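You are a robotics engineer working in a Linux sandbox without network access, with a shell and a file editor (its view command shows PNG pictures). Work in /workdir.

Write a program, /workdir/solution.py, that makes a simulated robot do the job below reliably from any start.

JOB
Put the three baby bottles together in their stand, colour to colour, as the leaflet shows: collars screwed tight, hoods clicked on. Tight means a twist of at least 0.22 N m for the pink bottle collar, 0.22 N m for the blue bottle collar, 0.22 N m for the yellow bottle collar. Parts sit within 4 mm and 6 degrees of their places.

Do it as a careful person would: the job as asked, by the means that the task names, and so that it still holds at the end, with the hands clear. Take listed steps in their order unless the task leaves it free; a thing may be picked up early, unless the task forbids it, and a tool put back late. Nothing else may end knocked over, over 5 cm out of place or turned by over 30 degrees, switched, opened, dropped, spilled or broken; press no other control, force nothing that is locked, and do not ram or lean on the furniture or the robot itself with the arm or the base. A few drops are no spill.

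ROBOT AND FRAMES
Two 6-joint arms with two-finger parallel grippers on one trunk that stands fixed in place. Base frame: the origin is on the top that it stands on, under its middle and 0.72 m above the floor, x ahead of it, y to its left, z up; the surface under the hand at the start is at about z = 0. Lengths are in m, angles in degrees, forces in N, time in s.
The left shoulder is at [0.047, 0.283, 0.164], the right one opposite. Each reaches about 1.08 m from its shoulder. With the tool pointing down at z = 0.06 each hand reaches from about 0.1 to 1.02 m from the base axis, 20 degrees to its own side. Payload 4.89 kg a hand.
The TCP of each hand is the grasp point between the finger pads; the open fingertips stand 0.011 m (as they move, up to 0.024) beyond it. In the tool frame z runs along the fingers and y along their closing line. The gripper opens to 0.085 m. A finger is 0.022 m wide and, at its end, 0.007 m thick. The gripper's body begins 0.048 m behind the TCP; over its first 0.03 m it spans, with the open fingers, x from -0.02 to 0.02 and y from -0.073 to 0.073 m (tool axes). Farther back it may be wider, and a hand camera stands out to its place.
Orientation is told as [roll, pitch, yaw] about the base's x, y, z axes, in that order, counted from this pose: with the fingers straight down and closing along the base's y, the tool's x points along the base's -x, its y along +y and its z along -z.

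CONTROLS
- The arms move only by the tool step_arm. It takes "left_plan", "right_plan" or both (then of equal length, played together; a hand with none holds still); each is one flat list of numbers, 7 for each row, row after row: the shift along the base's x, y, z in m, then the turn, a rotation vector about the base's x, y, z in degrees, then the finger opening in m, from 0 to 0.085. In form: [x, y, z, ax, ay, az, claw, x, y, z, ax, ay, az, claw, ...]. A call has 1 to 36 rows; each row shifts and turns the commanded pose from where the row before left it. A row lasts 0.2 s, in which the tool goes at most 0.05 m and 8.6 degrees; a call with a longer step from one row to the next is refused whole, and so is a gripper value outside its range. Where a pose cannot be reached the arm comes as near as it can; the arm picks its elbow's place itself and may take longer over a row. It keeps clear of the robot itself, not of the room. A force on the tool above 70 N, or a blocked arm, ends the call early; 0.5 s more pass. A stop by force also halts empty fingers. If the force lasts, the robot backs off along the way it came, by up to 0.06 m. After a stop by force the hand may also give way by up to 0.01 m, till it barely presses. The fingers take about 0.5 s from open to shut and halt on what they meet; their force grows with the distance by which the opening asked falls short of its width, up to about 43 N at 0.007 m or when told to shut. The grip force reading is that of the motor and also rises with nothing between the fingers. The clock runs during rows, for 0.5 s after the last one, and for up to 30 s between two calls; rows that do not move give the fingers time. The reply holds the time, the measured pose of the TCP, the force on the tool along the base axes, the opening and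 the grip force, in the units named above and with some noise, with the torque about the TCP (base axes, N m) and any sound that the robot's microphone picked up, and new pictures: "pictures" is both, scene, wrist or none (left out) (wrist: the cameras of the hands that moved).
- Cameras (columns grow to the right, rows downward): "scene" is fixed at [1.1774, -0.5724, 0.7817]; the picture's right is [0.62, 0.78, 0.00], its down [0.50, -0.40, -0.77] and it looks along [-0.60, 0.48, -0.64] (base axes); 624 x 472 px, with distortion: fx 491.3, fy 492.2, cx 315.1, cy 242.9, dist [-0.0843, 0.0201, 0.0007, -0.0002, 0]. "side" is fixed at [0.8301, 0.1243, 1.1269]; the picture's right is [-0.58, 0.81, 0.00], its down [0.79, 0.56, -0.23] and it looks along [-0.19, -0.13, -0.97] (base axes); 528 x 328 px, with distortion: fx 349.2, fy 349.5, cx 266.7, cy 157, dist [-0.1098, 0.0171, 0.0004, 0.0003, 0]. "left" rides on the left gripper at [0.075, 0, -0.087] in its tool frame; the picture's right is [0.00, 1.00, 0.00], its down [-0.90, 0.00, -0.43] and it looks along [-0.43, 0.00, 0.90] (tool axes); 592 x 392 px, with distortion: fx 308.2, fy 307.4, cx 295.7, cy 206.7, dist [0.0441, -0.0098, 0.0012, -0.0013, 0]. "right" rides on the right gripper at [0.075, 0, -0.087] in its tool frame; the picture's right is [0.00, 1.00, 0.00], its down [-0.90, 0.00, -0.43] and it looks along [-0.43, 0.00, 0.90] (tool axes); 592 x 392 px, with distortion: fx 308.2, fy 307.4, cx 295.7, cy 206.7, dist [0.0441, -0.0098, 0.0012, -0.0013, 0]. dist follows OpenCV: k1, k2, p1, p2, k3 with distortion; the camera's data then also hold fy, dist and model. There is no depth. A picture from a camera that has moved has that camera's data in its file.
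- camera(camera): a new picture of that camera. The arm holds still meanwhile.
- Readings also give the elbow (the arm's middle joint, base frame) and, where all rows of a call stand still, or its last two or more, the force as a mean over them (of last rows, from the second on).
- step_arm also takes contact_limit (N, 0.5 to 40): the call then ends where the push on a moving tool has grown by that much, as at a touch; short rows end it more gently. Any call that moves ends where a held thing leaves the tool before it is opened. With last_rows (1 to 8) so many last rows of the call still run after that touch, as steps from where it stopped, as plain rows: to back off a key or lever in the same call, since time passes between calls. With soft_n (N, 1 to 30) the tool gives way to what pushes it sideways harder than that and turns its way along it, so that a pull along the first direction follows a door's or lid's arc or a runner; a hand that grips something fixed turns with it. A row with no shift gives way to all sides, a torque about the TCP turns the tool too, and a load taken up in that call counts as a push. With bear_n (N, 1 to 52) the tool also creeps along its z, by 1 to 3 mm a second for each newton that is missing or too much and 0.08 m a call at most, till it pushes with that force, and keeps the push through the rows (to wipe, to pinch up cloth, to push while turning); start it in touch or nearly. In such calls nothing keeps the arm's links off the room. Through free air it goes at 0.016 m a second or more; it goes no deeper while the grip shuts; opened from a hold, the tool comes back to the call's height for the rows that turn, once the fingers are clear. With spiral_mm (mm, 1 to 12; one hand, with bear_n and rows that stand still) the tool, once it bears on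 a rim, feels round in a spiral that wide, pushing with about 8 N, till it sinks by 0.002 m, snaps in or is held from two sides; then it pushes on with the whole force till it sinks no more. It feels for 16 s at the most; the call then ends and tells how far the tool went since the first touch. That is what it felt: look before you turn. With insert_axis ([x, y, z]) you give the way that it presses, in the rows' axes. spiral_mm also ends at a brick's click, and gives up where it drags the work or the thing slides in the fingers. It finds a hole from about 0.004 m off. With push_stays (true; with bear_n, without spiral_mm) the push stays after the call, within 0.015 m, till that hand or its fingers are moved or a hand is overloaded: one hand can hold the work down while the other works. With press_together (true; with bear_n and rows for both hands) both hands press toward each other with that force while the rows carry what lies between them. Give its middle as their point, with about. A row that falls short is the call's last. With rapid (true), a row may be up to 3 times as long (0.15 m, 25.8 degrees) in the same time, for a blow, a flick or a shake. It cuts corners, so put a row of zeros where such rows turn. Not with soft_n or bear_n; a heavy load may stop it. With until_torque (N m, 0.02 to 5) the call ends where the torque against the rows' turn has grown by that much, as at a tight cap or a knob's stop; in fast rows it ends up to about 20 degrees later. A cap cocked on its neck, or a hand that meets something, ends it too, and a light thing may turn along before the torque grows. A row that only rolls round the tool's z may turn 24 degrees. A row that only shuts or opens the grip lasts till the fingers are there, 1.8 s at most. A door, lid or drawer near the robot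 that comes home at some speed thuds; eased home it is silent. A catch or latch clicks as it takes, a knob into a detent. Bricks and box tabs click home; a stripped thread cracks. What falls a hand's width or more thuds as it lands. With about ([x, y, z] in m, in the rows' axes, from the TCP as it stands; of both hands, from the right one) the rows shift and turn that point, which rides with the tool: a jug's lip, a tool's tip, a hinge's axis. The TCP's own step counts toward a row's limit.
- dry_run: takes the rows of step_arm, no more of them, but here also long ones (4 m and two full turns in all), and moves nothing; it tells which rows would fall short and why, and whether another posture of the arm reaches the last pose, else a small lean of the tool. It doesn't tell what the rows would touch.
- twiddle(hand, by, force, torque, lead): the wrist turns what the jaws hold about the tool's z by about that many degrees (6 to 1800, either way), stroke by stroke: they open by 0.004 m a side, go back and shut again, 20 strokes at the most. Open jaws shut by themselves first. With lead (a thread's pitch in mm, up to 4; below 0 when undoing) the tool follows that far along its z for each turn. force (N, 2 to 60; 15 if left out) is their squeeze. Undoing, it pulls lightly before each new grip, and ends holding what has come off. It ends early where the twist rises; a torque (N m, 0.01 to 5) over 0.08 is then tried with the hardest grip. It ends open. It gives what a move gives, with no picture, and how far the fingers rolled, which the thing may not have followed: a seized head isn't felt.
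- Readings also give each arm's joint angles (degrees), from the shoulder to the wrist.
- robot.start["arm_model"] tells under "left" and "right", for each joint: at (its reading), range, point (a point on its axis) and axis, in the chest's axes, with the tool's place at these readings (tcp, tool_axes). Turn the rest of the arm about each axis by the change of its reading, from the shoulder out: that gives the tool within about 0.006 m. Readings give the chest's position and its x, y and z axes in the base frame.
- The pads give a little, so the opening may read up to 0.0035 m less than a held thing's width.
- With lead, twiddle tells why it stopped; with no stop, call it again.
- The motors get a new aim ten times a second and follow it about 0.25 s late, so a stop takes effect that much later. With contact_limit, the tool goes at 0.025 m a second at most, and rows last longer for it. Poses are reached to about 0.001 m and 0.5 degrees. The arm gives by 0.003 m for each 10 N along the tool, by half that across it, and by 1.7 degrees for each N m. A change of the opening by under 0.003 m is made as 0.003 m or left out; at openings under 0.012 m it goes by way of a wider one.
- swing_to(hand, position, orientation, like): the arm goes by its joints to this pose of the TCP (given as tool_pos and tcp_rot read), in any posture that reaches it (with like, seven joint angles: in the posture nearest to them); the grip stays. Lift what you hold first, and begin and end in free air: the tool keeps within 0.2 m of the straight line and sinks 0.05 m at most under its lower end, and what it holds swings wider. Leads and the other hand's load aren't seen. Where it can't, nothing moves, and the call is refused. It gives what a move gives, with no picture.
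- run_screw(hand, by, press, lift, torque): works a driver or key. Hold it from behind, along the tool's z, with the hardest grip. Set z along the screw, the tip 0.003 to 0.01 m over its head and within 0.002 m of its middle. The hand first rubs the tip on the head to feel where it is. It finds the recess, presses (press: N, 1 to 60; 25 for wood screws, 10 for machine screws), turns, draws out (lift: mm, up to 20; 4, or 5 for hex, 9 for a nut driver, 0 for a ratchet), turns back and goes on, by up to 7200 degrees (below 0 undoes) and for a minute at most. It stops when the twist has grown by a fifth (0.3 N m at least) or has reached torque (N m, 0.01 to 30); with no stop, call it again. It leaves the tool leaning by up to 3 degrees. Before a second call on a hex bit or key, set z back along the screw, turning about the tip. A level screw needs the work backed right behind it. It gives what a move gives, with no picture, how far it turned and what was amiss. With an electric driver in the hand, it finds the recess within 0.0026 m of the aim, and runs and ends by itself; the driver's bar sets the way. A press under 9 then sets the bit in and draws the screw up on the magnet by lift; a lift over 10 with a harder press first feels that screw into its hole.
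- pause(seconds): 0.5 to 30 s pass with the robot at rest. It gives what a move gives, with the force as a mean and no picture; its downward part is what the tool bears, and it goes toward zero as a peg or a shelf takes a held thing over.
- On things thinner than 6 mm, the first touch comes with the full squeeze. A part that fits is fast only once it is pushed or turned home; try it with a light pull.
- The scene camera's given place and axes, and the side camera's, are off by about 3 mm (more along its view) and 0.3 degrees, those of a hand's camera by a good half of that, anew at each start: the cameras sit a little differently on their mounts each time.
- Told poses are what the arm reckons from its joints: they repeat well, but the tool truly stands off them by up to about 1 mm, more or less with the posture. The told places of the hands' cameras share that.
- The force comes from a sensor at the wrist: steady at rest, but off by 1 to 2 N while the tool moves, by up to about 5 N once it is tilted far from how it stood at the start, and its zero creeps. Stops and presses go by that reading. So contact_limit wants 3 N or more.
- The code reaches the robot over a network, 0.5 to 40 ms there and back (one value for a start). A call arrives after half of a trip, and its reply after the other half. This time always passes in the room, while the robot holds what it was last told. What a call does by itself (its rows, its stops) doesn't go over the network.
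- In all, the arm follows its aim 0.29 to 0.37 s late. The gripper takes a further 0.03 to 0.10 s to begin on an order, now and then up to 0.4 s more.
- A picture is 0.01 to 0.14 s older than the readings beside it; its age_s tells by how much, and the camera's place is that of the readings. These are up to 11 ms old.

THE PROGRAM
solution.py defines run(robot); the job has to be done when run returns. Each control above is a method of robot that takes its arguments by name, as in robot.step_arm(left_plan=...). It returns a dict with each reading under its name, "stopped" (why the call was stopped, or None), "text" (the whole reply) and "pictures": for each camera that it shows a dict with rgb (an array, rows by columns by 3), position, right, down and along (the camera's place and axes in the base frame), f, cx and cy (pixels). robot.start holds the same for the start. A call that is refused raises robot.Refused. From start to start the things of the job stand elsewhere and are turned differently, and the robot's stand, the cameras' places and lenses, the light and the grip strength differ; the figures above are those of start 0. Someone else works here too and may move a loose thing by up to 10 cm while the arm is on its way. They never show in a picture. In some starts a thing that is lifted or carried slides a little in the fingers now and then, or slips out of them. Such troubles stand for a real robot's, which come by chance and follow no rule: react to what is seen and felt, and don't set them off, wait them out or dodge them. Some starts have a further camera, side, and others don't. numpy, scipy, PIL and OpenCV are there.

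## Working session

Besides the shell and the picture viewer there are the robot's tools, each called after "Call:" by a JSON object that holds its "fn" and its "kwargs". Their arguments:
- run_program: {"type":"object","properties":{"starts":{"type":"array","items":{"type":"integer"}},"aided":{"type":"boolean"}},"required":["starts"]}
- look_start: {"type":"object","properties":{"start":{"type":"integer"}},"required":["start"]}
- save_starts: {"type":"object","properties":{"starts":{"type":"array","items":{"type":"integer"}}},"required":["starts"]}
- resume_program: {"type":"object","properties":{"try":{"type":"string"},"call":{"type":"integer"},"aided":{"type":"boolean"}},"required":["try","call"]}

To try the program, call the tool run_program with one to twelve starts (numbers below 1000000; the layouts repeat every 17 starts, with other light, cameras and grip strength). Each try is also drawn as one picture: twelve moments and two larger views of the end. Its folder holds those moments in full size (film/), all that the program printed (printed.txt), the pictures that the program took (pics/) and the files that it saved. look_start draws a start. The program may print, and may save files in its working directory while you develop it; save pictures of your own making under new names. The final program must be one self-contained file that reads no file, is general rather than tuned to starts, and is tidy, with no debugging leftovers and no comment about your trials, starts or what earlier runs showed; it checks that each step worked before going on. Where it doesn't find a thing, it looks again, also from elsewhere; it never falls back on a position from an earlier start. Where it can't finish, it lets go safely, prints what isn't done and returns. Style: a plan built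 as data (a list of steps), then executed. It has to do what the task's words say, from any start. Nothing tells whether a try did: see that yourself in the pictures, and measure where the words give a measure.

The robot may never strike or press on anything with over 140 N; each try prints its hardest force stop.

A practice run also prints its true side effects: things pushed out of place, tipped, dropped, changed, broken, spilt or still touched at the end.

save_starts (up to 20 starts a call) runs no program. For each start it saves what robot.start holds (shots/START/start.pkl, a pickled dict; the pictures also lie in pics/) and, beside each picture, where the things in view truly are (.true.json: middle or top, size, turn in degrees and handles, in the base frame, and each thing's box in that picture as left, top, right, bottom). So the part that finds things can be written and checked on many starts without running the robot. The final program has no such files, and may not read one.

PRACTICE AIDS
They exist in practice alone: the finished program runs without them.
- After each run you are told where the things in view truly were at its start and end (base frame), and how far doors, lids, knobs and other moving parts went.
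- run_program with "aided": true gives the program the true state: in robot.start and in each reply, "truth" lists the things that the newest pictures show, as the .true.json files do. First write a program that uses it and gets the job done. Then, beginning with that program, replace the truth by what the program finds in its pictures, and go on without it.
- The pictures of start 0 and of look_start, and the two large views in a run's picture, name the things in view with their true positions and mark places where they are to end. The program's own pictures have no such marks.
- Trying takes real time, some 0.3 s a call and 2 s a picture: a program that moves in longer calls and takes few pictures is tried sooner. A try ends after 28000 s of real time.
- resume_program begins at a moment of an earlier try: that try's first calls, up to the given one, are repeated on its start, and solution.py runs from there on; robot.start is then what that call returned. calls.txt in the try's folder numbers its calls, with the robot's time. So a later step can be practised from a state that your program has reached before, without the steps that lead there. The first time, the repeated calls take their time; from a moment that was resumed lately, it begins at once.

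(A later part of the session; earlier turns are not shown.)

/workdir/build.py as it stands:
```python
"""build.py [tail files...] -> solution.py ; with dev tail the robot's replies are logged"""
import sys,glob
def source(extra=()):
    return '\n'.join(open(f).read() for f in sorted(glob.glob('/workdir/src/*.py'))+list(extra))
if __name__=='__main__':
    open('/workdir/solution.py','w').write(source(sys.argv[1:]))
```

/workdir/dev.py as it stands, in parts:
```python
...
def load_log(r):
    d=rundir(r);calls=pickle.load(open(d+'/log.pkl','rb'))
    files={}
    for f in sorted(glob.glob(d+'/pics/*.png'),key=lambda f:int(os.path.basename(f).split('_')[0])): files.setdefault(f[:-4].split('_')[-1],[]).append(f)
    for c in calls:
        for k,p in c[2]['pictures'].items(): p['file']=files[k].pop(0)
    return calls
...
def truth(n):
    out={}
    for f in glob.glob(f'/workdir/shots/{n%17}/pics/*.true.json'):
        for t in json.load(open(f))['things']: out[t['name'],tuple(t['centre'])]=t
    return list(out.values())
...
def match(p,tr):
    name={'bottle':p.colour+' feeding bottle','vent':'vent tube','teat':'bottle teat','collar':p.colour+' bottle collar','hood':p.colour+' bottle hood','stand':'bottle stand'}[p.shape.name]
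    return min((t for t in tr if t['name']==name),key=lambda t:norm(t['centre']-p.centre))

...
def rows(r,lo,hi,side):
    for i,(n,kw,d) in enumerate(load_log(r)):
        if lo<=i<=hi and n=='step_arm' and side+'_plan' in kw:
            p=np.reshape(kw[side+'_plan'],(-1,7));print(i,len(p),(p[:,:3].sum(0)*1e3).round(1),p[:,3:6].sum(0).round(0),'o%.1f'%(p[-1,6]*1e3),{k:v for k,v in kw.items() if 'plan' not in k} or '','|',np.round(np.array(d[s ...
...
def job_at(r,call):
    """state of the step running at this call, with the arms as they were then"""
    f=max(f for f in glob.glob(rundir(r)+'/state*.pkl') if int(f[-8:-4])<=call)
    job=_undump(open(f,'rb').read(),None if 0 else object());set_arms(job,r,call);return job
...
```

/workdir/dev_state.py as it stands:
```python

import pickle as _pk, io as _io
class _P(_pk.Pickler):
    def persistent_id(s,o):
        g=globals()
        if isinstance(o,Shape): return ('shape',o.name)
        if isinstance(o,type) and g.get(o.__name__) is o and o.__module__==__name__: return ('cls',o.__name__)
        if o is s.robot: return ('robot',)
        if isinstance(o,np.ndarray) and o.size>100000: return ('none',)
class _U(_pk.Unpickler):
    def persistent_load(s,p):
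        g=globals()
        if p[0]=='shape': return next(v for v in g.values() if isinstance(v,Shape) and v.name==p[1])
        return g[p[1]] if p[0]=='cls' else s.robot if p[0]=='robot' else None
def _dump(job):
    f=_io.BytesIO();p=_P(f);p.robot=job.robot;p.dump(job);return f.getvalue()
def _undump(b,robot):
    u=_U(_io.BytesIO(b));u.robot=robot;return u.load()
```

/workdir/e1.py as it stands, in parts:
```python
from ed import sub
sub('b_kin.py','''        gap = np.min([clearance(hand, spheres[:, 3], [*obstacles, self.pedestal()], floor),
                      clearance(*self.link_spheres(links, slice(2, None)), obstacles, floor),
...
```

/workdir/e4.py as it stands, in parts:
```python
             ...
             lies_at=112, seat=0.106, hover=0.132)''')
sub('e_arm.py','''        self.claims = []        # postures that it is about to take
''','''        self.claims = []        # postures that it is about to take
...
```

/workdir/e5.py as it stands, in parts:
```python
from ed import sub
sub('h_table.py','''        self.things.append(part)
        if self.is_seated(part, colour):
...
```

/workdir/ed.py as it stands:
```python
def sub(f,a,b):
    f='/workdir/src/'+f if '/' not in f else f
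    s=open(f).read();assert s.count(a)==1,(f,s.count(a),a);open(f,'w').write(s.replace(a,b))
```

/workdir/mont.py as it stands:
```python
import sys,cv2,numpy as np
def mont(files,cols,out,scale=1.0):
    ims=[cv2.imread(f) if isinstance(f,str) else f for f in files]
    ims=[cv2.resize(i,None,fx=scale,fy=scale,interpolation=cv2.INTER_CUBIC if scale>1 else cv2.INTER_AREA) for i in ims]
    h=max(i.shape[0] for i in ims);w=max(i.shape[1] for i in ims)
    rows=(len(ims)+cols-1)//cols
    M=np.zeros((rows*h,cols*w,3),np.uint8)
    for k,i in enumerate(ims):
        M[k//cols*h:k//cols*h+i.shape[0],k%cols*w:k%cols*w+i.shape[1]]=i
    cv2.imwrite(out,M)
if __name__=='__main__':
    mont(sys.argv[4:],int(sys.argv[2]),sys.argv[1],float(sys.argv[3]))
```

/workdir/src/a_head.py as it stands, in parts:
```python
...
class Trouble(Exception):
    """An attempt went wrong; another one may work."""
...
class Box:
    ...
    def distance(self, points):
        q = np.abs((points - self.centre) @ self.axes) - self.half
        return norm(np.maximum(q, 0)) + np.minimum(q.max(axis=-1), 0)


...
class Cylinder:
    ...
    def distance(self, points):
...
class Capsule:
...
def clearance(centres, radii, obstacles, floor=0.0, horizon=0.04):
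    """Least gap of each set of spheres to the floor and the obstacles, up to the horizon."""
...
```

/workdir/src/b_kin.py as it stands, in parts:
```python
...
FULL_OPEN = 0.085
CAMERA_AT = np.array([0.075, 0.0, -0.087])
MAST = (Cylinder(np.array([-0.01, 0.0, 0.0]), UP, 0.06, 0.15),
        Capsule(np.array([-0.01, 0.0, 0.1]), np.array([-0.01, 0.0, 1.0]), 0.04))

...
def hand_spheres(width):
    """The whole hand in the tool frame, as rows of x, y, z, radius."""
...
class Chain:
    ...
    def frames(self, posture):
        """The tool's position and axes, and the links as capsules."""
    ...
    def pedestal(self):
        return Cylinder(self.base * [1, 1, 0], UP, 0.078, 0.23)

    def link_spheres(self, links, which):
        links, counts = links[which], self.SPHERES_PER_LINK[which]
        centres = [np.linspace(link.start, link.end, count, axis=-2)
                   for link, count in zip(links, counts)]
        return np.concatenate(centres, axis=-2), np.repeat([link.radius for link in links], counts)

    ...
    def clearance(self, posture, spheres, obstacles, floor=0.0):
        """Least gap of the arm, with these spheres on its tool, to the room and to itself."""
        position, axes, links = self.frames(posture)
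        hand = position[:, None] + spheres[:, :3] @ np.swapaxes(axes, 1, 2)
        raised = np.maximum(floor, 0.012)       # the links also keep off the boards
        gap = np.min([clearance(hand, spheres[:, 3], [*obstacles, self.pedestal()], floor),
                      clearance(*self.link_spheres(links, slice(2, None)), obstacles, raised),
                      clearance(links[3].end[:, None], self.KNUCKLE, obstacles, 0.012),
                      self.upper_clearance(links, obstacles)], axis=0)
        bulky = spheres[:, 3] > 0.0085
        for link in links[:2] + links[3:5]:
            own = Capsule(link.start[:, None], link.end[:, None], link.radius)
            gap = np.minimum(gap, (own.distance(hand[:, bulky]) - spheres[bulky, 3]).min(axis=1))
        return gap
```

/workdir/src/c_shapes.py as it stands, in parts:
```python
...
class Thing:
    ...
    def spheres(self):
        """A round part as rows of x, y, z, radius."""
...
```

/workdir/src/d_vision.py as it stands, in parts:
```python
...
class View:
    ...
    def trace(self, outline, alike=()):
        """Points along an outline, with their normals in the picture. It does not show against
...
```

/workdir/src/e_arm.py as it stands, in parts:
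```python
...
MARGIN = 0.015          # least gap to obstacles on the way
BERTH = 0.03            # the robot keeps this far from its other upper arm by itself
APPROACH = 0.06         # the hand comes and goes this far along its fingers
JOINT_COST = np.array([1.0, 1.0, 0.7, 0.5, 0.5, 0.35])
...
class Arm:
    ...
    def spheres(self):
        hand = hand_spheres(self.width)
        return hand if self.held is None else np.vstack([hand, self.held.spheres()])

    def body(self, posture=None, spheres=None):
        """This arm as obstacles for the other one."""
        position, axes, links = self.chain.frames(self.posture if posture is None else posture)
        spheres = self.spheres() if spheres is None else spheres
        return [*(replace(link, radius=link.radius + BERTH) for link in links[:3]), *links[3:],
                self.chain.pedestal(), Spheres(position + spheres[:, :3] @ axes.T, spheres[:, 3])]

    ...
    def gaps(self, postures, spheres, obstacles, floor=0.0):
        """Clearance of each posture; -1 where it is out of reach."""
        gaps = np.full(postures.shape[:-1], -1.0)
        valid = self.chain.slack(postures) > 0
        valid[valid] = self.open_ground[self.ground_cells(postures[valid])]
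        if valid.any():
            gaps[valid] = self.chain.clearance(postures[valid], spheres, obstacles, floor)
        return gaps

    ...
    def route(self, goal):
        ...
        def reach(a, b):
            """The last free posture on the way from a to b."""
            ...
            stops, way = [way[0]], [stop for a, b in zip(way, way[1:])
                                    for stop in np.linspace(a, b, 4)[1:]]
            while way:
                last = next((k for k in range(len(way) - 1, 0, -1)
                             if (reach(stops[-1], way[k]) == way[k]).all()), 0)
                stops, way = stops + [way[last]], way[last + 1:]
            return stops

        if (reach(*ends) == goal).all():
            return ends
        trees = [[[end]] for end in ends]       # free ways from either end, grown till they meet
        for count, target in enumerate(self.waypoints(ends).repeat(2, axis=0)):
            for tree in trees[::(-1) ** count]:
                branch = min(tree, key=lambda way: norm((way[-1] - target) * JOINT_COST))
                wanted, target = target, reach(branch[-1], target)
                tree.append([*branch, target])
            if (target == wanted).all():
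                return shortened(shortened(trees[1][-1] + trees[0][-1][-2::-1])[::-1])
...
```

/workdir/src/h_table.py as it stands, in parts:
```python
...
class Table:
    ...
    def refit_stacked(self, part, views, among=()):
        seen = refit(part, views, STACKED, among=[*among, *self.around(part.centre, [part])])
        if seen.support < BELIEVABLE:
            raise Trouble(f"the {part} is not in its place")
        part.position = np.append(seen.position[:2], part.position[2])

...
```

View /workdir/v/a.png

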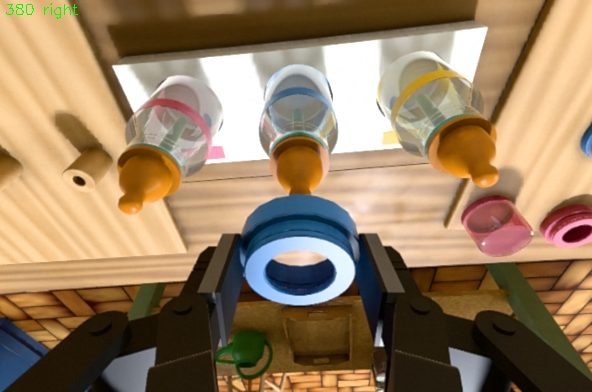

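```bash
cd /workdir && grep -n "^BELIEVABLE" src/*; cat > t38.py <<'E'
from dev import *
import re,collections
st=collections.defaultdict(list)
for f in glob.glob('runs/027*/trace.txt'):
    for l in open(f):
        m=re.match(r'\s+fit (refit_stacked|follow_stand) (\d) (?:pink |blue |yellow )?([a-z ]+) \[.* s([\d.]+)',l)
        if m: st[m[1],m[3],m[2]].append(float(m[4]))
for k,v in sorted(st.items()): print(k,len(v),sorted(v)[:6],np.median(v))
job=job_at('027_start13',224);a=job.arms[1]
print(a.posture)
def self_gaps(a,p):
    position,axes,links=a.chain.frames(p[None]);sp=a.spheres()
    hand=position[:,None]+sp[:,:3]@np.swapaxes(axes,1,2)
    ped=a.chain.pedestal()
    print('hand-ped',clearance(hand,sp[:,3],[ped],-1,1))
    for i,l in enumerate(links):
        own=Capsule(l.start[:,None],l.end[:,None],l.radius)
        c=np.linspace(l.start,l.end,10,axis=1)
        print(i,l.start.round(3),l.end.round(3),'hand',(own.distance(hand)-sp[:,3]).min().round(3),'ped',(ped.distance(c)-l.radius).min().round(3),'links',[float((Capsule(m.start[:,None],m.end[:,None],m.radius).distance(c)-l.radius).min().round(3)) for m in links[:2]])
self_gaps(a,a.posture)
print(a.chain.base,a.position)
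# all self stops in all runs
for r in sorted(glob.glob('runs/02[2-7]*')):
    if not os.path.exists(r+'/log.pkl'): continue
    for i,(n,kw,d) in enumerate(load_log(r)):
        for l in d.get('text','').split('\n'):
            if 'out of reach' in l: print(r,i,l[:170])
E
python3 t38.py
```

```text
src/f_find.py:4:BELIEVABLE = 0.27       # least support for a thing to count as seen
('follow_stand', 'stand', '1') 3 [0.47, 0.53, 0.59] 0.53
('follow_stand', 'stand', '2') 240 [0.32, 0.33, 0.34, 0.38, 0.38, 0.38] 0.69
('follow_stand', 'stand', '3') 29 [0.55, 0.55, 0.55, 0.56, 0.56, 0.56] 0.72
('refit_stacked', 'bottle', '2') 23 [0.46, 0.49, 0.59, 0.59, 0.6, 0.62] 0.69
('refit_stacked', 'closed bottle', '1') 38 [0.38, 0.38, 0.38, 0.39, 0.4, 0.41] 0.5
('refit_stacked', 'closed bottle', '2') 25 [0.44, 0.46, 0.46, 0.48, 0.49, 0.49] 0.53
('refit_stacked', 'collar', '1') 22 [0.66, 0.78, 0.78, 0.78, 0.79, 0.8] 0.815
('refit_stacked', 'hood', '1') 22 [0.49, 0.56, 0.57, 0.58, 0.61, 0.66] 0.71
('refit_stacked', 'teat', '1') 1 [0.25] 0.25
('refit_stacked', 'teat', '2') 22 [0.48, 0.53, 0.53, 0.55, 0.57, 0.58] 0.62
('refit_stacked', 'vent', '1') 1 [0.85] 0.85
('refit_stacked', 'vent', '2') 22 [0.68, 0.68, 0.69, 0.69, 0.7, 0.7] 0.725
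[-30.8438 -33.544  140.1419  28.738   83.0334  12.2958]
hand-ped [0.0573]
0 [[ 0.06  -0.42   0.164]] [[ 0.141 -0.284  0.164]] hand 0.029 ped -0.126 links [-0.12, -0.107]
1 [[ 0.131 -0.302  0.164]] [[-0.071 -0.181  0.518]] hand 0.041 ped 0.01 links [-0.11, -0.1]
2 [[-0.06  -0.163  0.518]] [[-0.142 -0.3    0.518]] hand 0.322 ped 0.264 links [0.301, -0.111]
3 [[-0.142 -0.3    0.518]] [[ 0.181 -0.492  0.406]] hand 0.146 ped 0.141 links [0.167, 0.042]
4 [[ 0.17  -0.51   0.406]] [[ 0.25  -0.377  0.406]] hand 0.076 ped 0.139 links [0.172, 0.153]
5 [[ 0.235 -0.368  0.416]] [[ 0.325 -0.422  0.358]] hand 0.07 ped 0.163 links [0.172, 0.144]
6 [[ 0.332 -0.429  0.376]] [[ 0.285 -0.382  0.259]] hand -0.025 ped 0.109 links [0.094, 0.104]
[ 0.06   -0.4201  0.164 ] [ 0.2407 -0.3378  0.1475]
runs/022_start11 125 left hand out of reach, approached as far as the arm can: row 8 (row 8: the arm would meet the other arm; short by 0.019 m and 6.0 degrees)
runs/022_start11 137 left hand out of reach, approached as far as the arm can: row 6 (row 6: the arm would meet the other arm; short by 0.012 m and 5.0 degrees)
runs/022_start11 149 left hand out of reach, approached as far as the arm can: row 6 (row 6: the arm would meet the other arm; short by 0.012 m and 5.0 degrees)
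runs/022_start11 161 left hand out of reach, approached as far as the arm can: row 6 (row 6: the arm would meet the other arm; short by 0.012 m and 5.0 degrees)
runs/022_start11 173 left hand out of reach, approached as far as the arm can: row 6 (row 6: the arm would meet the other arm; short by 0.013 m and 5.0 degrees)
runs/022_start11 185 left hand out of reach, approached as far as the arm can: row 6 (row 6: the arm would meet the other arm; short by 0.012 m and 5.0 degrees)
runs/022_start11 197 left hand out of reach, approached as far as the arm can: row 6 (row 6: the arm would meet the other arm; short by 0.012 m and 5.0 degrees)
runs/022_start11 209 left hand out of reach, approached as far as the arm can: row 6 (row 6: the arm would meet the other arm; short by 0.01 m and 4.0 degrees)
runs/022_start11 221 left hand out of reach, approached as far as the arm can: row 6 (row 6: the arm would meet the other arm; short by 0.01 m and 4.0 degrees)
runs/022_start11 233 left hand out of reach, approached as far as the arm can: row 6 (row 6: the arm would meet the other arm; short by 0.012 m and 5.0 degrees)
runs/022_start11 245 left hand out of reach, approached as far as the arm can: row 6 (row 6: the arm would meet the other arm; short by 0.012 m and 5.0 degrees)
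runs/022_start11 257 left hand out of reach, approached as far as the arm can: row 6 (row 6: the arm would meet the other arm; short by 0.012 m and 5.0 degrees)
runs/027_start13 224 right hand out of reach, approached as far as the arm can: row 9 (row 9: the arm would meet the robot's body; short by 0.011 m and 1.0 degrees)
runs/027_start3 94 right hand out of reach, approached as far as the arm can: row 3 (row 3: the arm would meet the other arm; short by 0.026 m and 0.0 degrees)
runs/027_start7 172 left hand out of reach, approached as far as the arm can: row 2 (row 2: the arm would meet the other arm; short by 0.015 m and 3.0 degrees)
```

```bash
cd /workdir && cat > t38.py <<'E'
from dev import *
for r,c in (('027_start3',94),('027_start7',172)):
    rows(r,c-2,c+2,'left');rows(r,c-2,c+2,'right')
    job=job_at(r,c)
    for a in job.arms:
        print(a.side,a.posture,a.position)
        position,axes,links=a.chain.frames(a.posture[None]);sp=a.spheres();hand=position[:,None]+sp[:,:3]@np.swapaxes(axes,1,2)
        ob=a.other.body()
        print(' hand',[float(clearance(hand,sp[:,3],[o],-1,1)[0].round(3)) for o in ob])
        for k in range(3,7): print(' link',k,[float(clearance(*a.chain.link_spheres(links,slice(k,k+1)),[o],-1,1)[0].round(3)) for o in ob])
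E
python3 t38.py; grep -v "^      fit" runs/027_start3/trace.txt | grep -B3 -A8 "^\[9[0-9]\]" | cut -c1-160;  grep -v "^      fit" runs/027_start7/trace.txt | grep -B3 -A4 "^\[1\(6[5-9]\|7[0-5]\)\]" | cut -c1-160
```

```text
95 29 [-133.7  557.4  355.9] [-31. -54. 132.] o68.0  | [332.  473.  455.7] F [-0.5 -0.5  0.3] T [ 0.09 -0.06  0.01] w68.5 0.1  
94 23 [-253.3 -132.5  273.6] [ -71.   19. -113.] o85.0  | [ 588.  -200.2  267.9] F [-0.1 -0.9  0.8] T [ 0.03  0.   -0.08] w85.3 0.0  
96 20 [-265.8 -129.8  187.9] [ -70.   19. -113.] o85.0  | [ 322.6 -330.1  455.2] F [ 0.5  0.2 -0.2] T [-0.01  0.07  0.02] w85.3 0.1  
left [-52.9562  55.0427  51.3782  49.7028  50.4201  28.152 ] [ 0.4658 -0.084   0.0998]
 hand [0.24, 0.253, 0.329, 0.378, 0.302, 0.301, 0.205, 0.346, 0.103]
 link 3 [0.297, 0.231, 0.237, 0.283, 0.192, 0.192, 0.106, 0.389, 0.026]
 link 4 [0.2, 0.128, 0.177, 0.222, 0.188, 0.188, 0.102, 0.257, 0.026]
 link 5 [0.201, 0.119, 0.161, 0.22, 0.205, 0.2, 0.153, 0.257, 0.08]
 link 6 [0.221, 0.183, 0.254, 0.233, 0.217, 0.217, 0.156, 0.26, 0.079]
right [  -6.8716   19.6679   82.3638   35.0881   52.5056 -137.8119] [ 0.588  -0.2002  0.2679]
 hand [0.708, 0.404, 0.37, 0.026, 0.024, 0.079, 0.079, 0.714, 0.103]
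 link 3 [0.765, 0.396, 0.372, 0.283, 0.222, 0.22, 0.233, 0.813, 0.378]
 link 4 [0.854, 0.476, 0.453, 0.192, 0.188, 0.205, 0.217, 0.85, 0.302]
 link 5 [0.847, 0.465, 0.444, 0.192, 0.187, 0.2, 0.217, 0.843, 0.302]
 link 6 [0.795, 0.466, 0.427, 0.106, 0.102, 0.153, 0.156, 0.797, 0.205]
172 3 [-31.8 -65.6  -0.6] [  0.  -0. -15.] o29.0  | [297.8 279.  454.8] F [ 0.1 -0.2 -0.4] T [ 0.04  0.03 -0.02] w29.1 0.1  
174 2 [ -7.8 -13.5   0.8] [-0. -0. -3.] o29.0  | [289.5 265.5 455.7] F [ 0.4 -0.1 -0.1] T [ 0.03  0.09 -0.01] w29.1 0.2  
170 15 [-138.6  310.2   47.8] [-60. -30.   5.] o85.0  | [160.2 122.7 425.4] F [ 0.4 -1.1  0. ] T [ 0.11  0.06 -0.01] w85.1 0.2  
173 18 [ 162.3 -453.    30.5] [21. 16. 62.] o85.0  | [ 322.5 -330.5  455.6] F [-0.1 -1.   0. ] T [0.14 0.01 0.  ] w85.1 0.0  
left [ -1.9049 -30.0893  95.1633  -0.0007  89.8      0.1951] [0.2978 0.279  0.4548]
 hand [0.667, 0.469, 0.437, 0.168, 0.164, 0.08, 0.063, 0.659, 0.071]
 link 3 [0.742, 0.537, 0.517, 0.258, 0.214, 0.122, 0.119, 0.802, 0.18]
 link 4 [0.748, 0.454, 0.439, 0.124, 0.096, 0.013, 0.007, 0.742, 0.143]
 link 5 [0.743, 0.447, 0.433, 0.12, 0.09, 0.004, -0.003, 0.739, 0.141]
 link 6 [0.714, 0.486, 0.458, 0.131, 0.129, 0.086, 0.089, 0.704, 0.109]
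right [ 70.5569  19.5272  53.1721  16.437  101.38   147.0532] [0.1601 0.1229 0.4252]
 hand [0.202, 0.132, 0.177, 0.18, 0.143, 0.141, 0.109, 0.264, 0.071]
 link 3 [0.443, 0.341, 0.324, 0.258, 0.124, 0.12, 0.131, 0.504, 0.168]
 link 4 [0.403, 0.223, 0.199, 0.214, 0.096, 0.09, 0.129, 0.46, 0.164]
 link 5 [0.361, 0.2, 0.184, 0.122, 0.013, 0.004, 0.086, 0.402, 0.08]
 link 6 [0.271, 0.174, 0.182, 0.119, 0.007, -0.003, 0.089, 0.325, 0.063]
[83] > align left blue
[87] > lower left blue bottle
    = True 2.1
[96] > put bottle yellow
[96] > inspect yellow bottle right
    = yellow bottle [396.3, -310.1, 11.3] t1.2 s0.73
[100] > grasp yellow bottle
    = ('right', 0.0484, 'slant', 0, 'h46 cost0.1', 'yellow bottle [397.9, -310.5, 11.5] t0.0 s0.73')
[107] !! put the right arm did not arrive: stopped in row 4 (right hand): the held thing left the tool; the commanded pose is now the measured one
[107] > recover bottle yellow
[107] > let_go
[112] > check_stack yellow bottle
    = ([], [])
[160] > put vent yellow
[161] > slide_leaflet right
    = (array([-0.   ,  0.035,  0.   ]), array([-0.005,  0.033,  0.003]), np.float64(0.7876282900338077))
[171] > inspect vent right
    = vent [580.6, -439.8, 1.0] t1.5 s0.81
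[178] > grasp vent
    = ('right', 0.0109, 'slant', 0, 'h67 cost2.5', 'vent [581.2, -438.0, 1.7] t0.0 s0.86')
[185] > align right yellow
```

```bash
cd /workdir && python3 - <<'E'
from ed import sub
sub('b_kin.py',"""CAMERA_AT = np.array([0.075, 0.0, -0.087])
""","""CAMERA_AT = np.array([0.075, 0.0, -0.087])
BERTHS = (0.03, 0.03, 0.03, 0.02, 0.02, 0.0, 0.0)   # the robot keeps so far from its own links
""")
sub('b_kin.py',"""        for link in links[:2] + links[3:5]:
            own = Capsule(link.start[:, None], link.end[:, None], link.radius)
""","""        for link, berth in zip(links[:2] + links[3:5], (*BERTHS[:2], 0, 0)):
            own = Capsule(link.start[:, None], link.end[:, None], link.radius + berth)
""")
sub('e_arm.py',"""BERTH = 0.03            # the robot keeps this far from its other upper arm by itself
""","")
sub('e_arm.py',"""        return [*(replace(link, radius=link.radius + BERTH) for link in links[:3]), *links[3:],
""","""        return [*(replace(link, radius=link.radius + berth) for link, berth in zip(links, BERTHS)),
""")
sub('e_arm.py',"""        hand = hand_spheres(self.width)
        return hand if""","""        hand = hand_spheres(self.width if self.grip else self.opening)
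        return hand if""")
sub('e_arm.py',"""        if (reach(*ends) == goal).all():
""","""        if end_gaps[1] < -0.003:
            return None
        if (reach(*ends) == goal).all():
""")
sub('h_table.py',"""        if seen.support < BELIEVABLE:
            raise Trouble(f"the {part} is not in its place")""","""        if seen.support < BELIEVABLE / 2:
            raise Trouble(f"the {part} is not in its place")""")
E
for s in 8 12; do echo == $s; cat runs/027_start$s/printed.txt | uniq -c; done;  grep -v "^      fit" runs/027_start8/trace.txt | cut -c1-1200 | awk '/survey/{c++} {print}' | grep -A1 "survey" | head -20
```

```text
== 8
      1 put bottle (yellow): no yellow bottle is to be seen
      6 put teat (yellow): there is no room for the hands
      1 pink collar: 0.40 N m
      1 blue collar: 0.56 N m
      1 not done: put teat (yellow), put collar (yellow), screw collar (yellow), tighten closed bottle (yellow), put hood (yellow), press hood (yellow)
== 12
      1 put bottle (blue): the blue bottle has been moved
      6 put vent (yellow): there is no room for the hands
      1 pink collar: 0.48 N m
      1 blue collar: 0.49 N m
      1 not done: put vent (yellow), put teat (yellow), put collar (yellow), screw collar (yellow), tighten closed bottle (yellow), put hood (yellow), press hood (yellow)
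[23] > survey
    = leaflet [302.6, -43.9, 7.9] t58.6 s0.59; stand [472.6, -20.5, 0.0] t0.1 s0.85; board [507.9, -304.6, -0.1] t0.2 s0.79; board [508.3, 266.2, -0.1] t0.1 s0.64; post [512.0, -306.0, 10.0] t0.0 s1.16; post [512.0, -226.0, 10.0] t0.0 s1.01; post [512.0, -390.0, 10.0] t0.0 s1.00; blue collar [549.9, 365.3, 9.6] t0.7 s0.80; vent [478.7, -358.1, 13.7] t78.9 s0.79; blue bottle [412.1, -389.0, 10.8] t0.2 s0.77; vent [567.9, -277.4, 14.1] t79.6 s0.76; vent [448.9, -205.5, 13.8] t79.2 s0.75; pink hood [413.7, 229.9, 9.7] t3.1 s0.72; yellow collar [515.1, 157.6, 10.4] t0.4 s0.72; pink collar [573.6, 284.9, 9.5] t0.9 s0.68; pink bottle [552.3, -440.2, 24.5] t89.0 s0.70; teat [548.7, -237.6, 9.6] t1.3 s0.66; blue hood [379.4, 313.5, 9.2] t1.5 s0.65; teat [655.3, -354.5, 5.9] t23.1 s0.63; teat [648.6, -426.3, 7.2] t27.3 s0.63; yellow hood [385.6, 400.3, 4.8] t13.6 s0.53
--
[103] > survey
    = leaflet [306.1, -23.6, 9.6] t59.4 s0.33; stand [472.6, -20.3, 0.0] t0.1 s0.75; board [507.9, -304.6, -0.1] t0.2 s0.79; board [508.3, 266.2, -0.1] t0.1 s0.64; post [512.0, -306.0, 10.0] t0.0 s1.16; post [512.0, -226.0, 10.0] t0.0 s1.01; post [512.0, -390.0, 10.0] t0.0 s1.00; pink bottle [466.3, -106.0, 4.8] t0.2 s0.76; blue bottle [466.4, -20.9, 5.0] t0.0 s0.59; blue collar [549.9, 365.5, 10.8] t1.2 s0.88; yellow collar [515.3, 158.5, 10.9] t0.8 s0.81; pink collar [573.0, 285.4, 10.9] t1.4 s0.81; blue hood [381.3, 314.1, 8.2] t2.0 s0.75; vent [451.0, -204.4, 9.7] t76.9 s0.72; teat [548.9, -237.2, 9.5] t4.8 s0.67; vent [567.3, -277.7, 14.0] t77.7 s0.68; pink hood [415.5, 231.0, 10.5] t4.7 s0.66; teat [655.5, -354.6, 5.0] t24.9 s0.65; yellow hood [384.9, 400.7, 5.1] t15.0 s0.59; teat [648.2, -426.0, 6.1] t26.9 s0.56; vent [485.3, -355.5, 3.2] t71.2 s0.54
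--
[127] > survey
    = leaflet [319.2, -19.2, 8.2] t59.4 s0.43; stand [473.6, -19.9, 0.0] t0.1 s0.72; board [507.9, -304.6, -0.1] t0.2 s0.79; board [508.3, 266.2, -0.1] t0.1 s0.64; post [512.0, -306.0, 10.0] t0.0 s1.16; post [512.0, -226.0, 10.0] t0.0 s1.01; post [512.0, -390.0, 10.0] t0.0 s1.00; pink bottle [467.8, -105.6, 5.0] t0.0 s0.76; blue bottle [467.3, -20.5, 5.0] t0.1 s0.59; blue collar [550.5, 365.3, 10.6] t1.1 s0.83; yellow collar [515.5, 157.8, 10.6] t0.1 s0.80; pink collar [573.1, 285.3, 10.4] t1.3 s0.80; blue hood [381.0, 315.0, 9.6] t5.1 s0.74; vent [450.0, -205.3, 14.2] t77.8 s0.76; teat [655.1, -354.9, 5.8] t25.6 s0.69; teat [548.5, -237.8, 11.9] t7.0 s0.68; yellow hood [384.8, 399.4, 4.2] t17.6 s0.67; pink hood [414.3, 234.0, 9.4] t8.9 s0.65; vent [568.2, -277.9, 13.9] t78.4 s0.65; vent [476.3, -354.4, 1.9] t71.0 s0.62; teat [648.0, -426.0, 7.7] t23.4 s0.51
--
[143] > survey
    = leaflet [305.7, -26.0, 4.2] t60.5 s0.50; stand [473.6, -19.9, 0.0] t0.1 s0.72; board [507.9, -304.6, -0.1] t0.2 s0.79; board [508.3, 266.2, -0.1] t0.1 s0.64; post [512.0, -306.0, 10.0] t0.0 s1.16; post [512.0, -226.0, 10.0] t0.0 s1.01; post [512.0, -390.0, 10.0] t0.0 s1.00; pink bottle [467.8, -105.6, 5.0] t0.0 s0.76; blue bottle [467.3, -20.5, 5.0] t0.1 s0.59; blue collar [549.7, 366.0, 7.5] t1.5 s0.85; vent [476.9, -358.0, 11.8] t77.8 s0.84; yellow collar [515.4, 158.0, 11.5] t1.7 s0.81; pink collar [573.5, 286.5, 7.7] t2.3 s0.80; blue hood [378.8, 314.1, 7.6] t1.2 s0.79; vent [567.2, -276.8, 15.2] t80.6 s0.78; vent [450.5, -202.6, 18.8] t79.3 s0.78; pink hood [413.4, 230.7, 8.1] t2.0 s0.73; teat [648.2, -425.6, 7.2] t29.6 s0.73; teat [655.6, -354.1, 7.8] t23.0 s0.73; yellow hood [384.7, 400.1, 3.3] t17.0 s0.62; teat [547.4, -238.2, 9.2] t0.6 s0.60; yellow bottle [349.6, -162.4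, 26.0] t91.6 s0.63
```

View /workdir/shots/8/pics/000_scene.png

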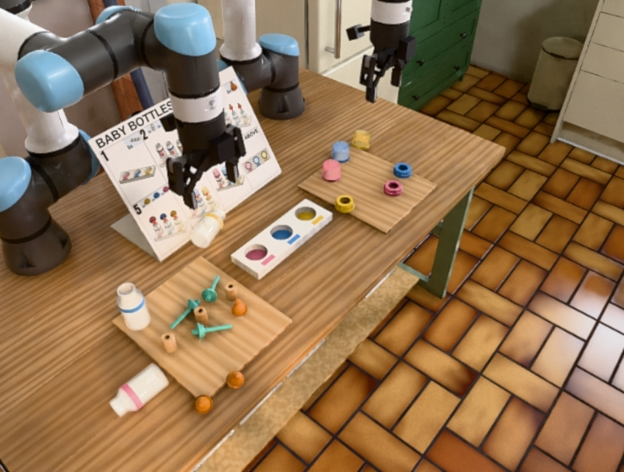

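```bash
cd /workdir && grep -v "^      fit" runs/027_start8/trace.txt | cut -c1-160 | grep -B12 -A8 -m1 "no room"; grep -A1 slide_leaflet runs/027_start{8,1,13,12}/trace.txt | cut -c1-200; cat > t38.py <<'E'
from dev import *
for n in (1,8): print([t for t in truth(n) if 'leaflet' in t['name'] or 'card' in t['name']],{t['name'] for t in truth(n)})
E
python3 t38.py; cat src/f_find.py
```

```text
[282] > align right pink
[286] > lower right teat
    = True -0.5
[292] > put teat blue
[292] > inspect teat right
    = teat [655.9, -354.2, 6.0] t23.4 s0.72
[296] > grasp teat
    = ('right', 0.0201, 'slant', 30, 'h5 cost2.2', 'teat [655.8, -354.2, 6.1] t23.4 s0.73')
[303] > align right blue
[307] > lower right teat
    = True -0.2
[313] > put teat yellow
[314] !! put there is no room for the hands
[314] > recover teat yellow
[314] > let_go
[316] > check_stack yellow teat
    = (['yellow bottle', 'vent'], [])
[322] > put teat yellow
[323] !! put there is no room for the hands
[323] > recover teat yellow
[323] > let_go
runs/027_start8/trace.txt:[39] > slide_leaflet right
runs/027_start8/trace.txt-    = (array([-0.001,  0.02 , -0.   ]), array([-0.003,  0.015,  0.003]), np.float64(0.7994081086936269))
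--
runs/027_start1/trace.txt:[173] > slide_leaflet right
runs/027_start1/trace.txt-    = (array([0.001, 0.02 , 0.   ]), array([0.001, 0.017, 0.003]), np.float64(0.8459735644208023))
[] {'yellow bottle hood', 'pink bottle collar', 'bottle teat', 'blue bottle collar', 'pink bottle hood', 'yellow feeding bottle', 'yellow bottle collar', 'blue bottle hood', 'blue feeding bottle', 'pink feeding bottle', 'bottle stand', 'vent tube'}
[] {'yellow bottle hood', 'pink bottle collar', 'bottle teat', 'blue bottle collar', 'pink bottle hood', 'yellow feeding bottle', 'yellow bottle collar', 'blue bottle hood', 'blue feeding bottle', 'pink feeding bottle', 'bottle stand', 'vent tube'}

# ---------------------------------------------------------------------------- finding things

BELIEVABLE = 0.27       # least support for a thing to count as seen
PART_LEVELS = np.arange(0.009, 0.11, 0.007)


def grid_points(xs, ys, z):
    return block_piece(xs, ys, (z,))


def find_leaflet(views):
    inside = grid_points(np.linspace(-190, 190, 8), np.linspace(20, 280, 6), 0)
    outside = np.vstack([grid_points((-240, 240), np.linspace(20, 280, 6), 0),
                         grid_points(np.linspace(-190, 190, 8), (-25, 325), 0)])
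    poses = [Thing(LEAFLET, "", 0.005 * UP, turn(yaw * UP) @ turn([LEAFLET_LEAN, 0, 0]))
             for yaw in range(0, 360, 5)]
    volume = Volume(views, 0.01, np.arange(-0.02, 0.3, 0.02), (-0.3, -0.9), (1.0, 0.9))
    guesses = volume.search(poses, lambda pose: [("pale", 1, pose.place(inside)),
                                                 ("pale", -1, pose.place(outside))], 0.05, 0.15)[:3]
    fits = [refit(guess, views, LEANING, reaches=(0.03, 0.02, 0.012, 0.008, 0.005))
            for guess in guesses]
    return max(zip(guesses, fits), key=lambda pair: pair[0].support + pair[1].support,
               default=(None, None))[1]


def find_stand(views):
    inside = grid_points((-120, -45, 45, 120), (-30, 0, 30), 22)
    outside = grid_points(np.linspace(-120, 120, 6), (-58, 58), 22)

    def marks(pose):
        return [("pale", 1, pose.place(inside)), ("pale", -1, pose.place(outside)),
                *((colour, 0.5, pose.place(np.vstack([grid_points((x - 8, x + 8), (y,), 5),
                                                      grid_points((x - 10, x + 10), (-32,), 22)])))
                  for colour, (x, y) in SOCKETS.items())]

    poses = [Thing(STAND, "", np.zeros(3), turn(yaw * UP)) for yaw in range(0, 360, 4)]
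    guesses = Volume(views, 0.005, (0.005, 0.022)).search(poses, marks, 0.05, 0.8)
    return refit(guesses[0], views, LEVEL, reaches=WIDE[:-2]) if guesses else None


def nearest_views(thing, views, count=6):
    """The closest views that have the thing's middle in sight."""
    centre = thing.centre[None]
    views = [view for view in views
             if view.local(centre)[0, 2] > 0.05 and view.sees(centre, view.project(centre))[0]]
    return sorted(views, key=lambda view: norm(view.position - centre))[:count]


def overlap(a, b):
    """How deep a part reaches into another thing."""
    spheres = a.spheres()
    return -clearance(spheres[:, :3], spheres[:, 3], b.obstacles(), floor=-1.0)


def find_boards(volume, views):
    def rim(x, y):
        return np.vstack([grid_points((-x, x), np.linspace(-y, y, 12), 10),
                          grid_points(np.linspace(-x, x, 12), (-y, y), 10)])

    poses = [Thing(BOARD, "", np.zeros(3), turn(yaw * UP)) for yaw in range(0, 180, 2)]
    guesses = volume.search(poses, lambda pose: [("light", 1, pose.place(rim(133, 115))),
                                                 ("light", -1, pose.place(rim(144, 126)))],
                            0.2, 0.2)
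    return [refit(guess, nearest_views(guess, views), LEVEL) for guess in guesses[:2]]


def find_posts(volume, parts, boards):
    """Posts are told by their dark holes in a ring of wood, or by a vent that stands in them."""
    pose = Thing(POST, "", 0.01 * UP, np.eye(3))
    ring = round_piece((34, 8.5))[::4]
    guesses = volume.search([pose], lambda _: [("dark", 1, pose.place(0.034 * UP[None])),
                                               ("dark", -1, pose.place(ring)),
                                               ("wood", 0.5, pose.place(ring))], 0.02, 0.8)
    guesses[:0] = [pose.moved(part.position * [1, 1, 0]) for part in parts
                   if part.shape is VENT and part.tilt < 10]
    return [guess for guess in guesses
            if any(board.obstacles()[0].distance(guess.position) < 0.002 for board in boards)]


def resting_poses(shape, colour):
    """Upright, on its side in any direction, and upside down."""
    def rest(yaw, tilt):
        thing = Thing(shape, colour, np.zeros(3), turn(yaw * UP) @ turn([0, tilt, 0]))
        return thing.moved([*-thing.centre[:2], 0.005 - thing.lowest])

    return [rest(0, 0)], [rest(yaw, shape.lies_at) for yaw in range(0, 360, 12)], [rest(0, 180)]


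def part_marks(pose):
    """Its tint within it, and none of that beside it."""
    ring = heading(np.arange(0, 360, 45.0))
    inside, beside = [], []
    for low, high, radius in MM * np.array(pose.shape.solids):
        for height in np.linspace(low, high, int((high - low) / 0.015) + 3)[1:-1]:
            inside.append(height * UP + (0.7 * radius * ring if radius > 0.01 else ring[:1] * 0))
            beside.append(height * UP + (radius + 0.012) * ring[np.abs(ring @ pose.axes[2]) < 0.5])
    tint = pose.outlines()[0].tint
    marks = [(tint, 1, pose.place(np.vstack(inside))), (tint, -0.5, pose.place(np.vstack(beside)))]
    if pose.shape is BOTTLE:
        marks.append((pose.colour, 1.5, pose.place(0.061 * UP + 0.024 * ring)))
    return marks


def merit(part):
    """How believable a fitted part is: well seen, resting on something, and rather upright."""
    floating = (8 * max(part.lowest - 0.014, 0) + 20 * max(part.lowest - 0.026, 0)
                + 20 * max(-0.004 - part.lowest, 0))
    return part.support - floating - 0.02 * part.tilt / 90


def find_parts(volume, views, wanted, fixed, earlier):
    """The most believable set of the wanted parts, each given as a shape and a colour, from
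    earlier candidates and from what the views show between the fixed things."""
    def free(part, others):
        return all(overlap(part, other) < 0.008 for other in others)

    fixed = [thing for thing in fixed if thing.shape not in (BOARD, POST)]
    candidates = list(earlier)
    for shape, colour in dict.fromkeys(wanted):
        for poses in resting_poses(shape, colour):
            guesses = [guess for guess in volume.search(poses, part_marks, 0.02, 0.15)
                       if volume.on_table(guess.centre) and free(guess.moved(0.012 * UP), fixed)]
            for guess in guesses[:2 + wanted.count((shape, colour))]:
                candidates.append(refit(guess, nearest_views(guess, views), reaches=WIDE))
    found, wanted = [], list(wanted)
    for part in sorted(candidates, key=lambda part: -merit(part) - 0.04 * (part in earlier)):
        kind = part.shape, part.colour
        if merit(part) > BELIEVABLE and kind in wanted and free(part, fixed + found):
            wanted.remove(kind)
            found.append(part)
    return found
```

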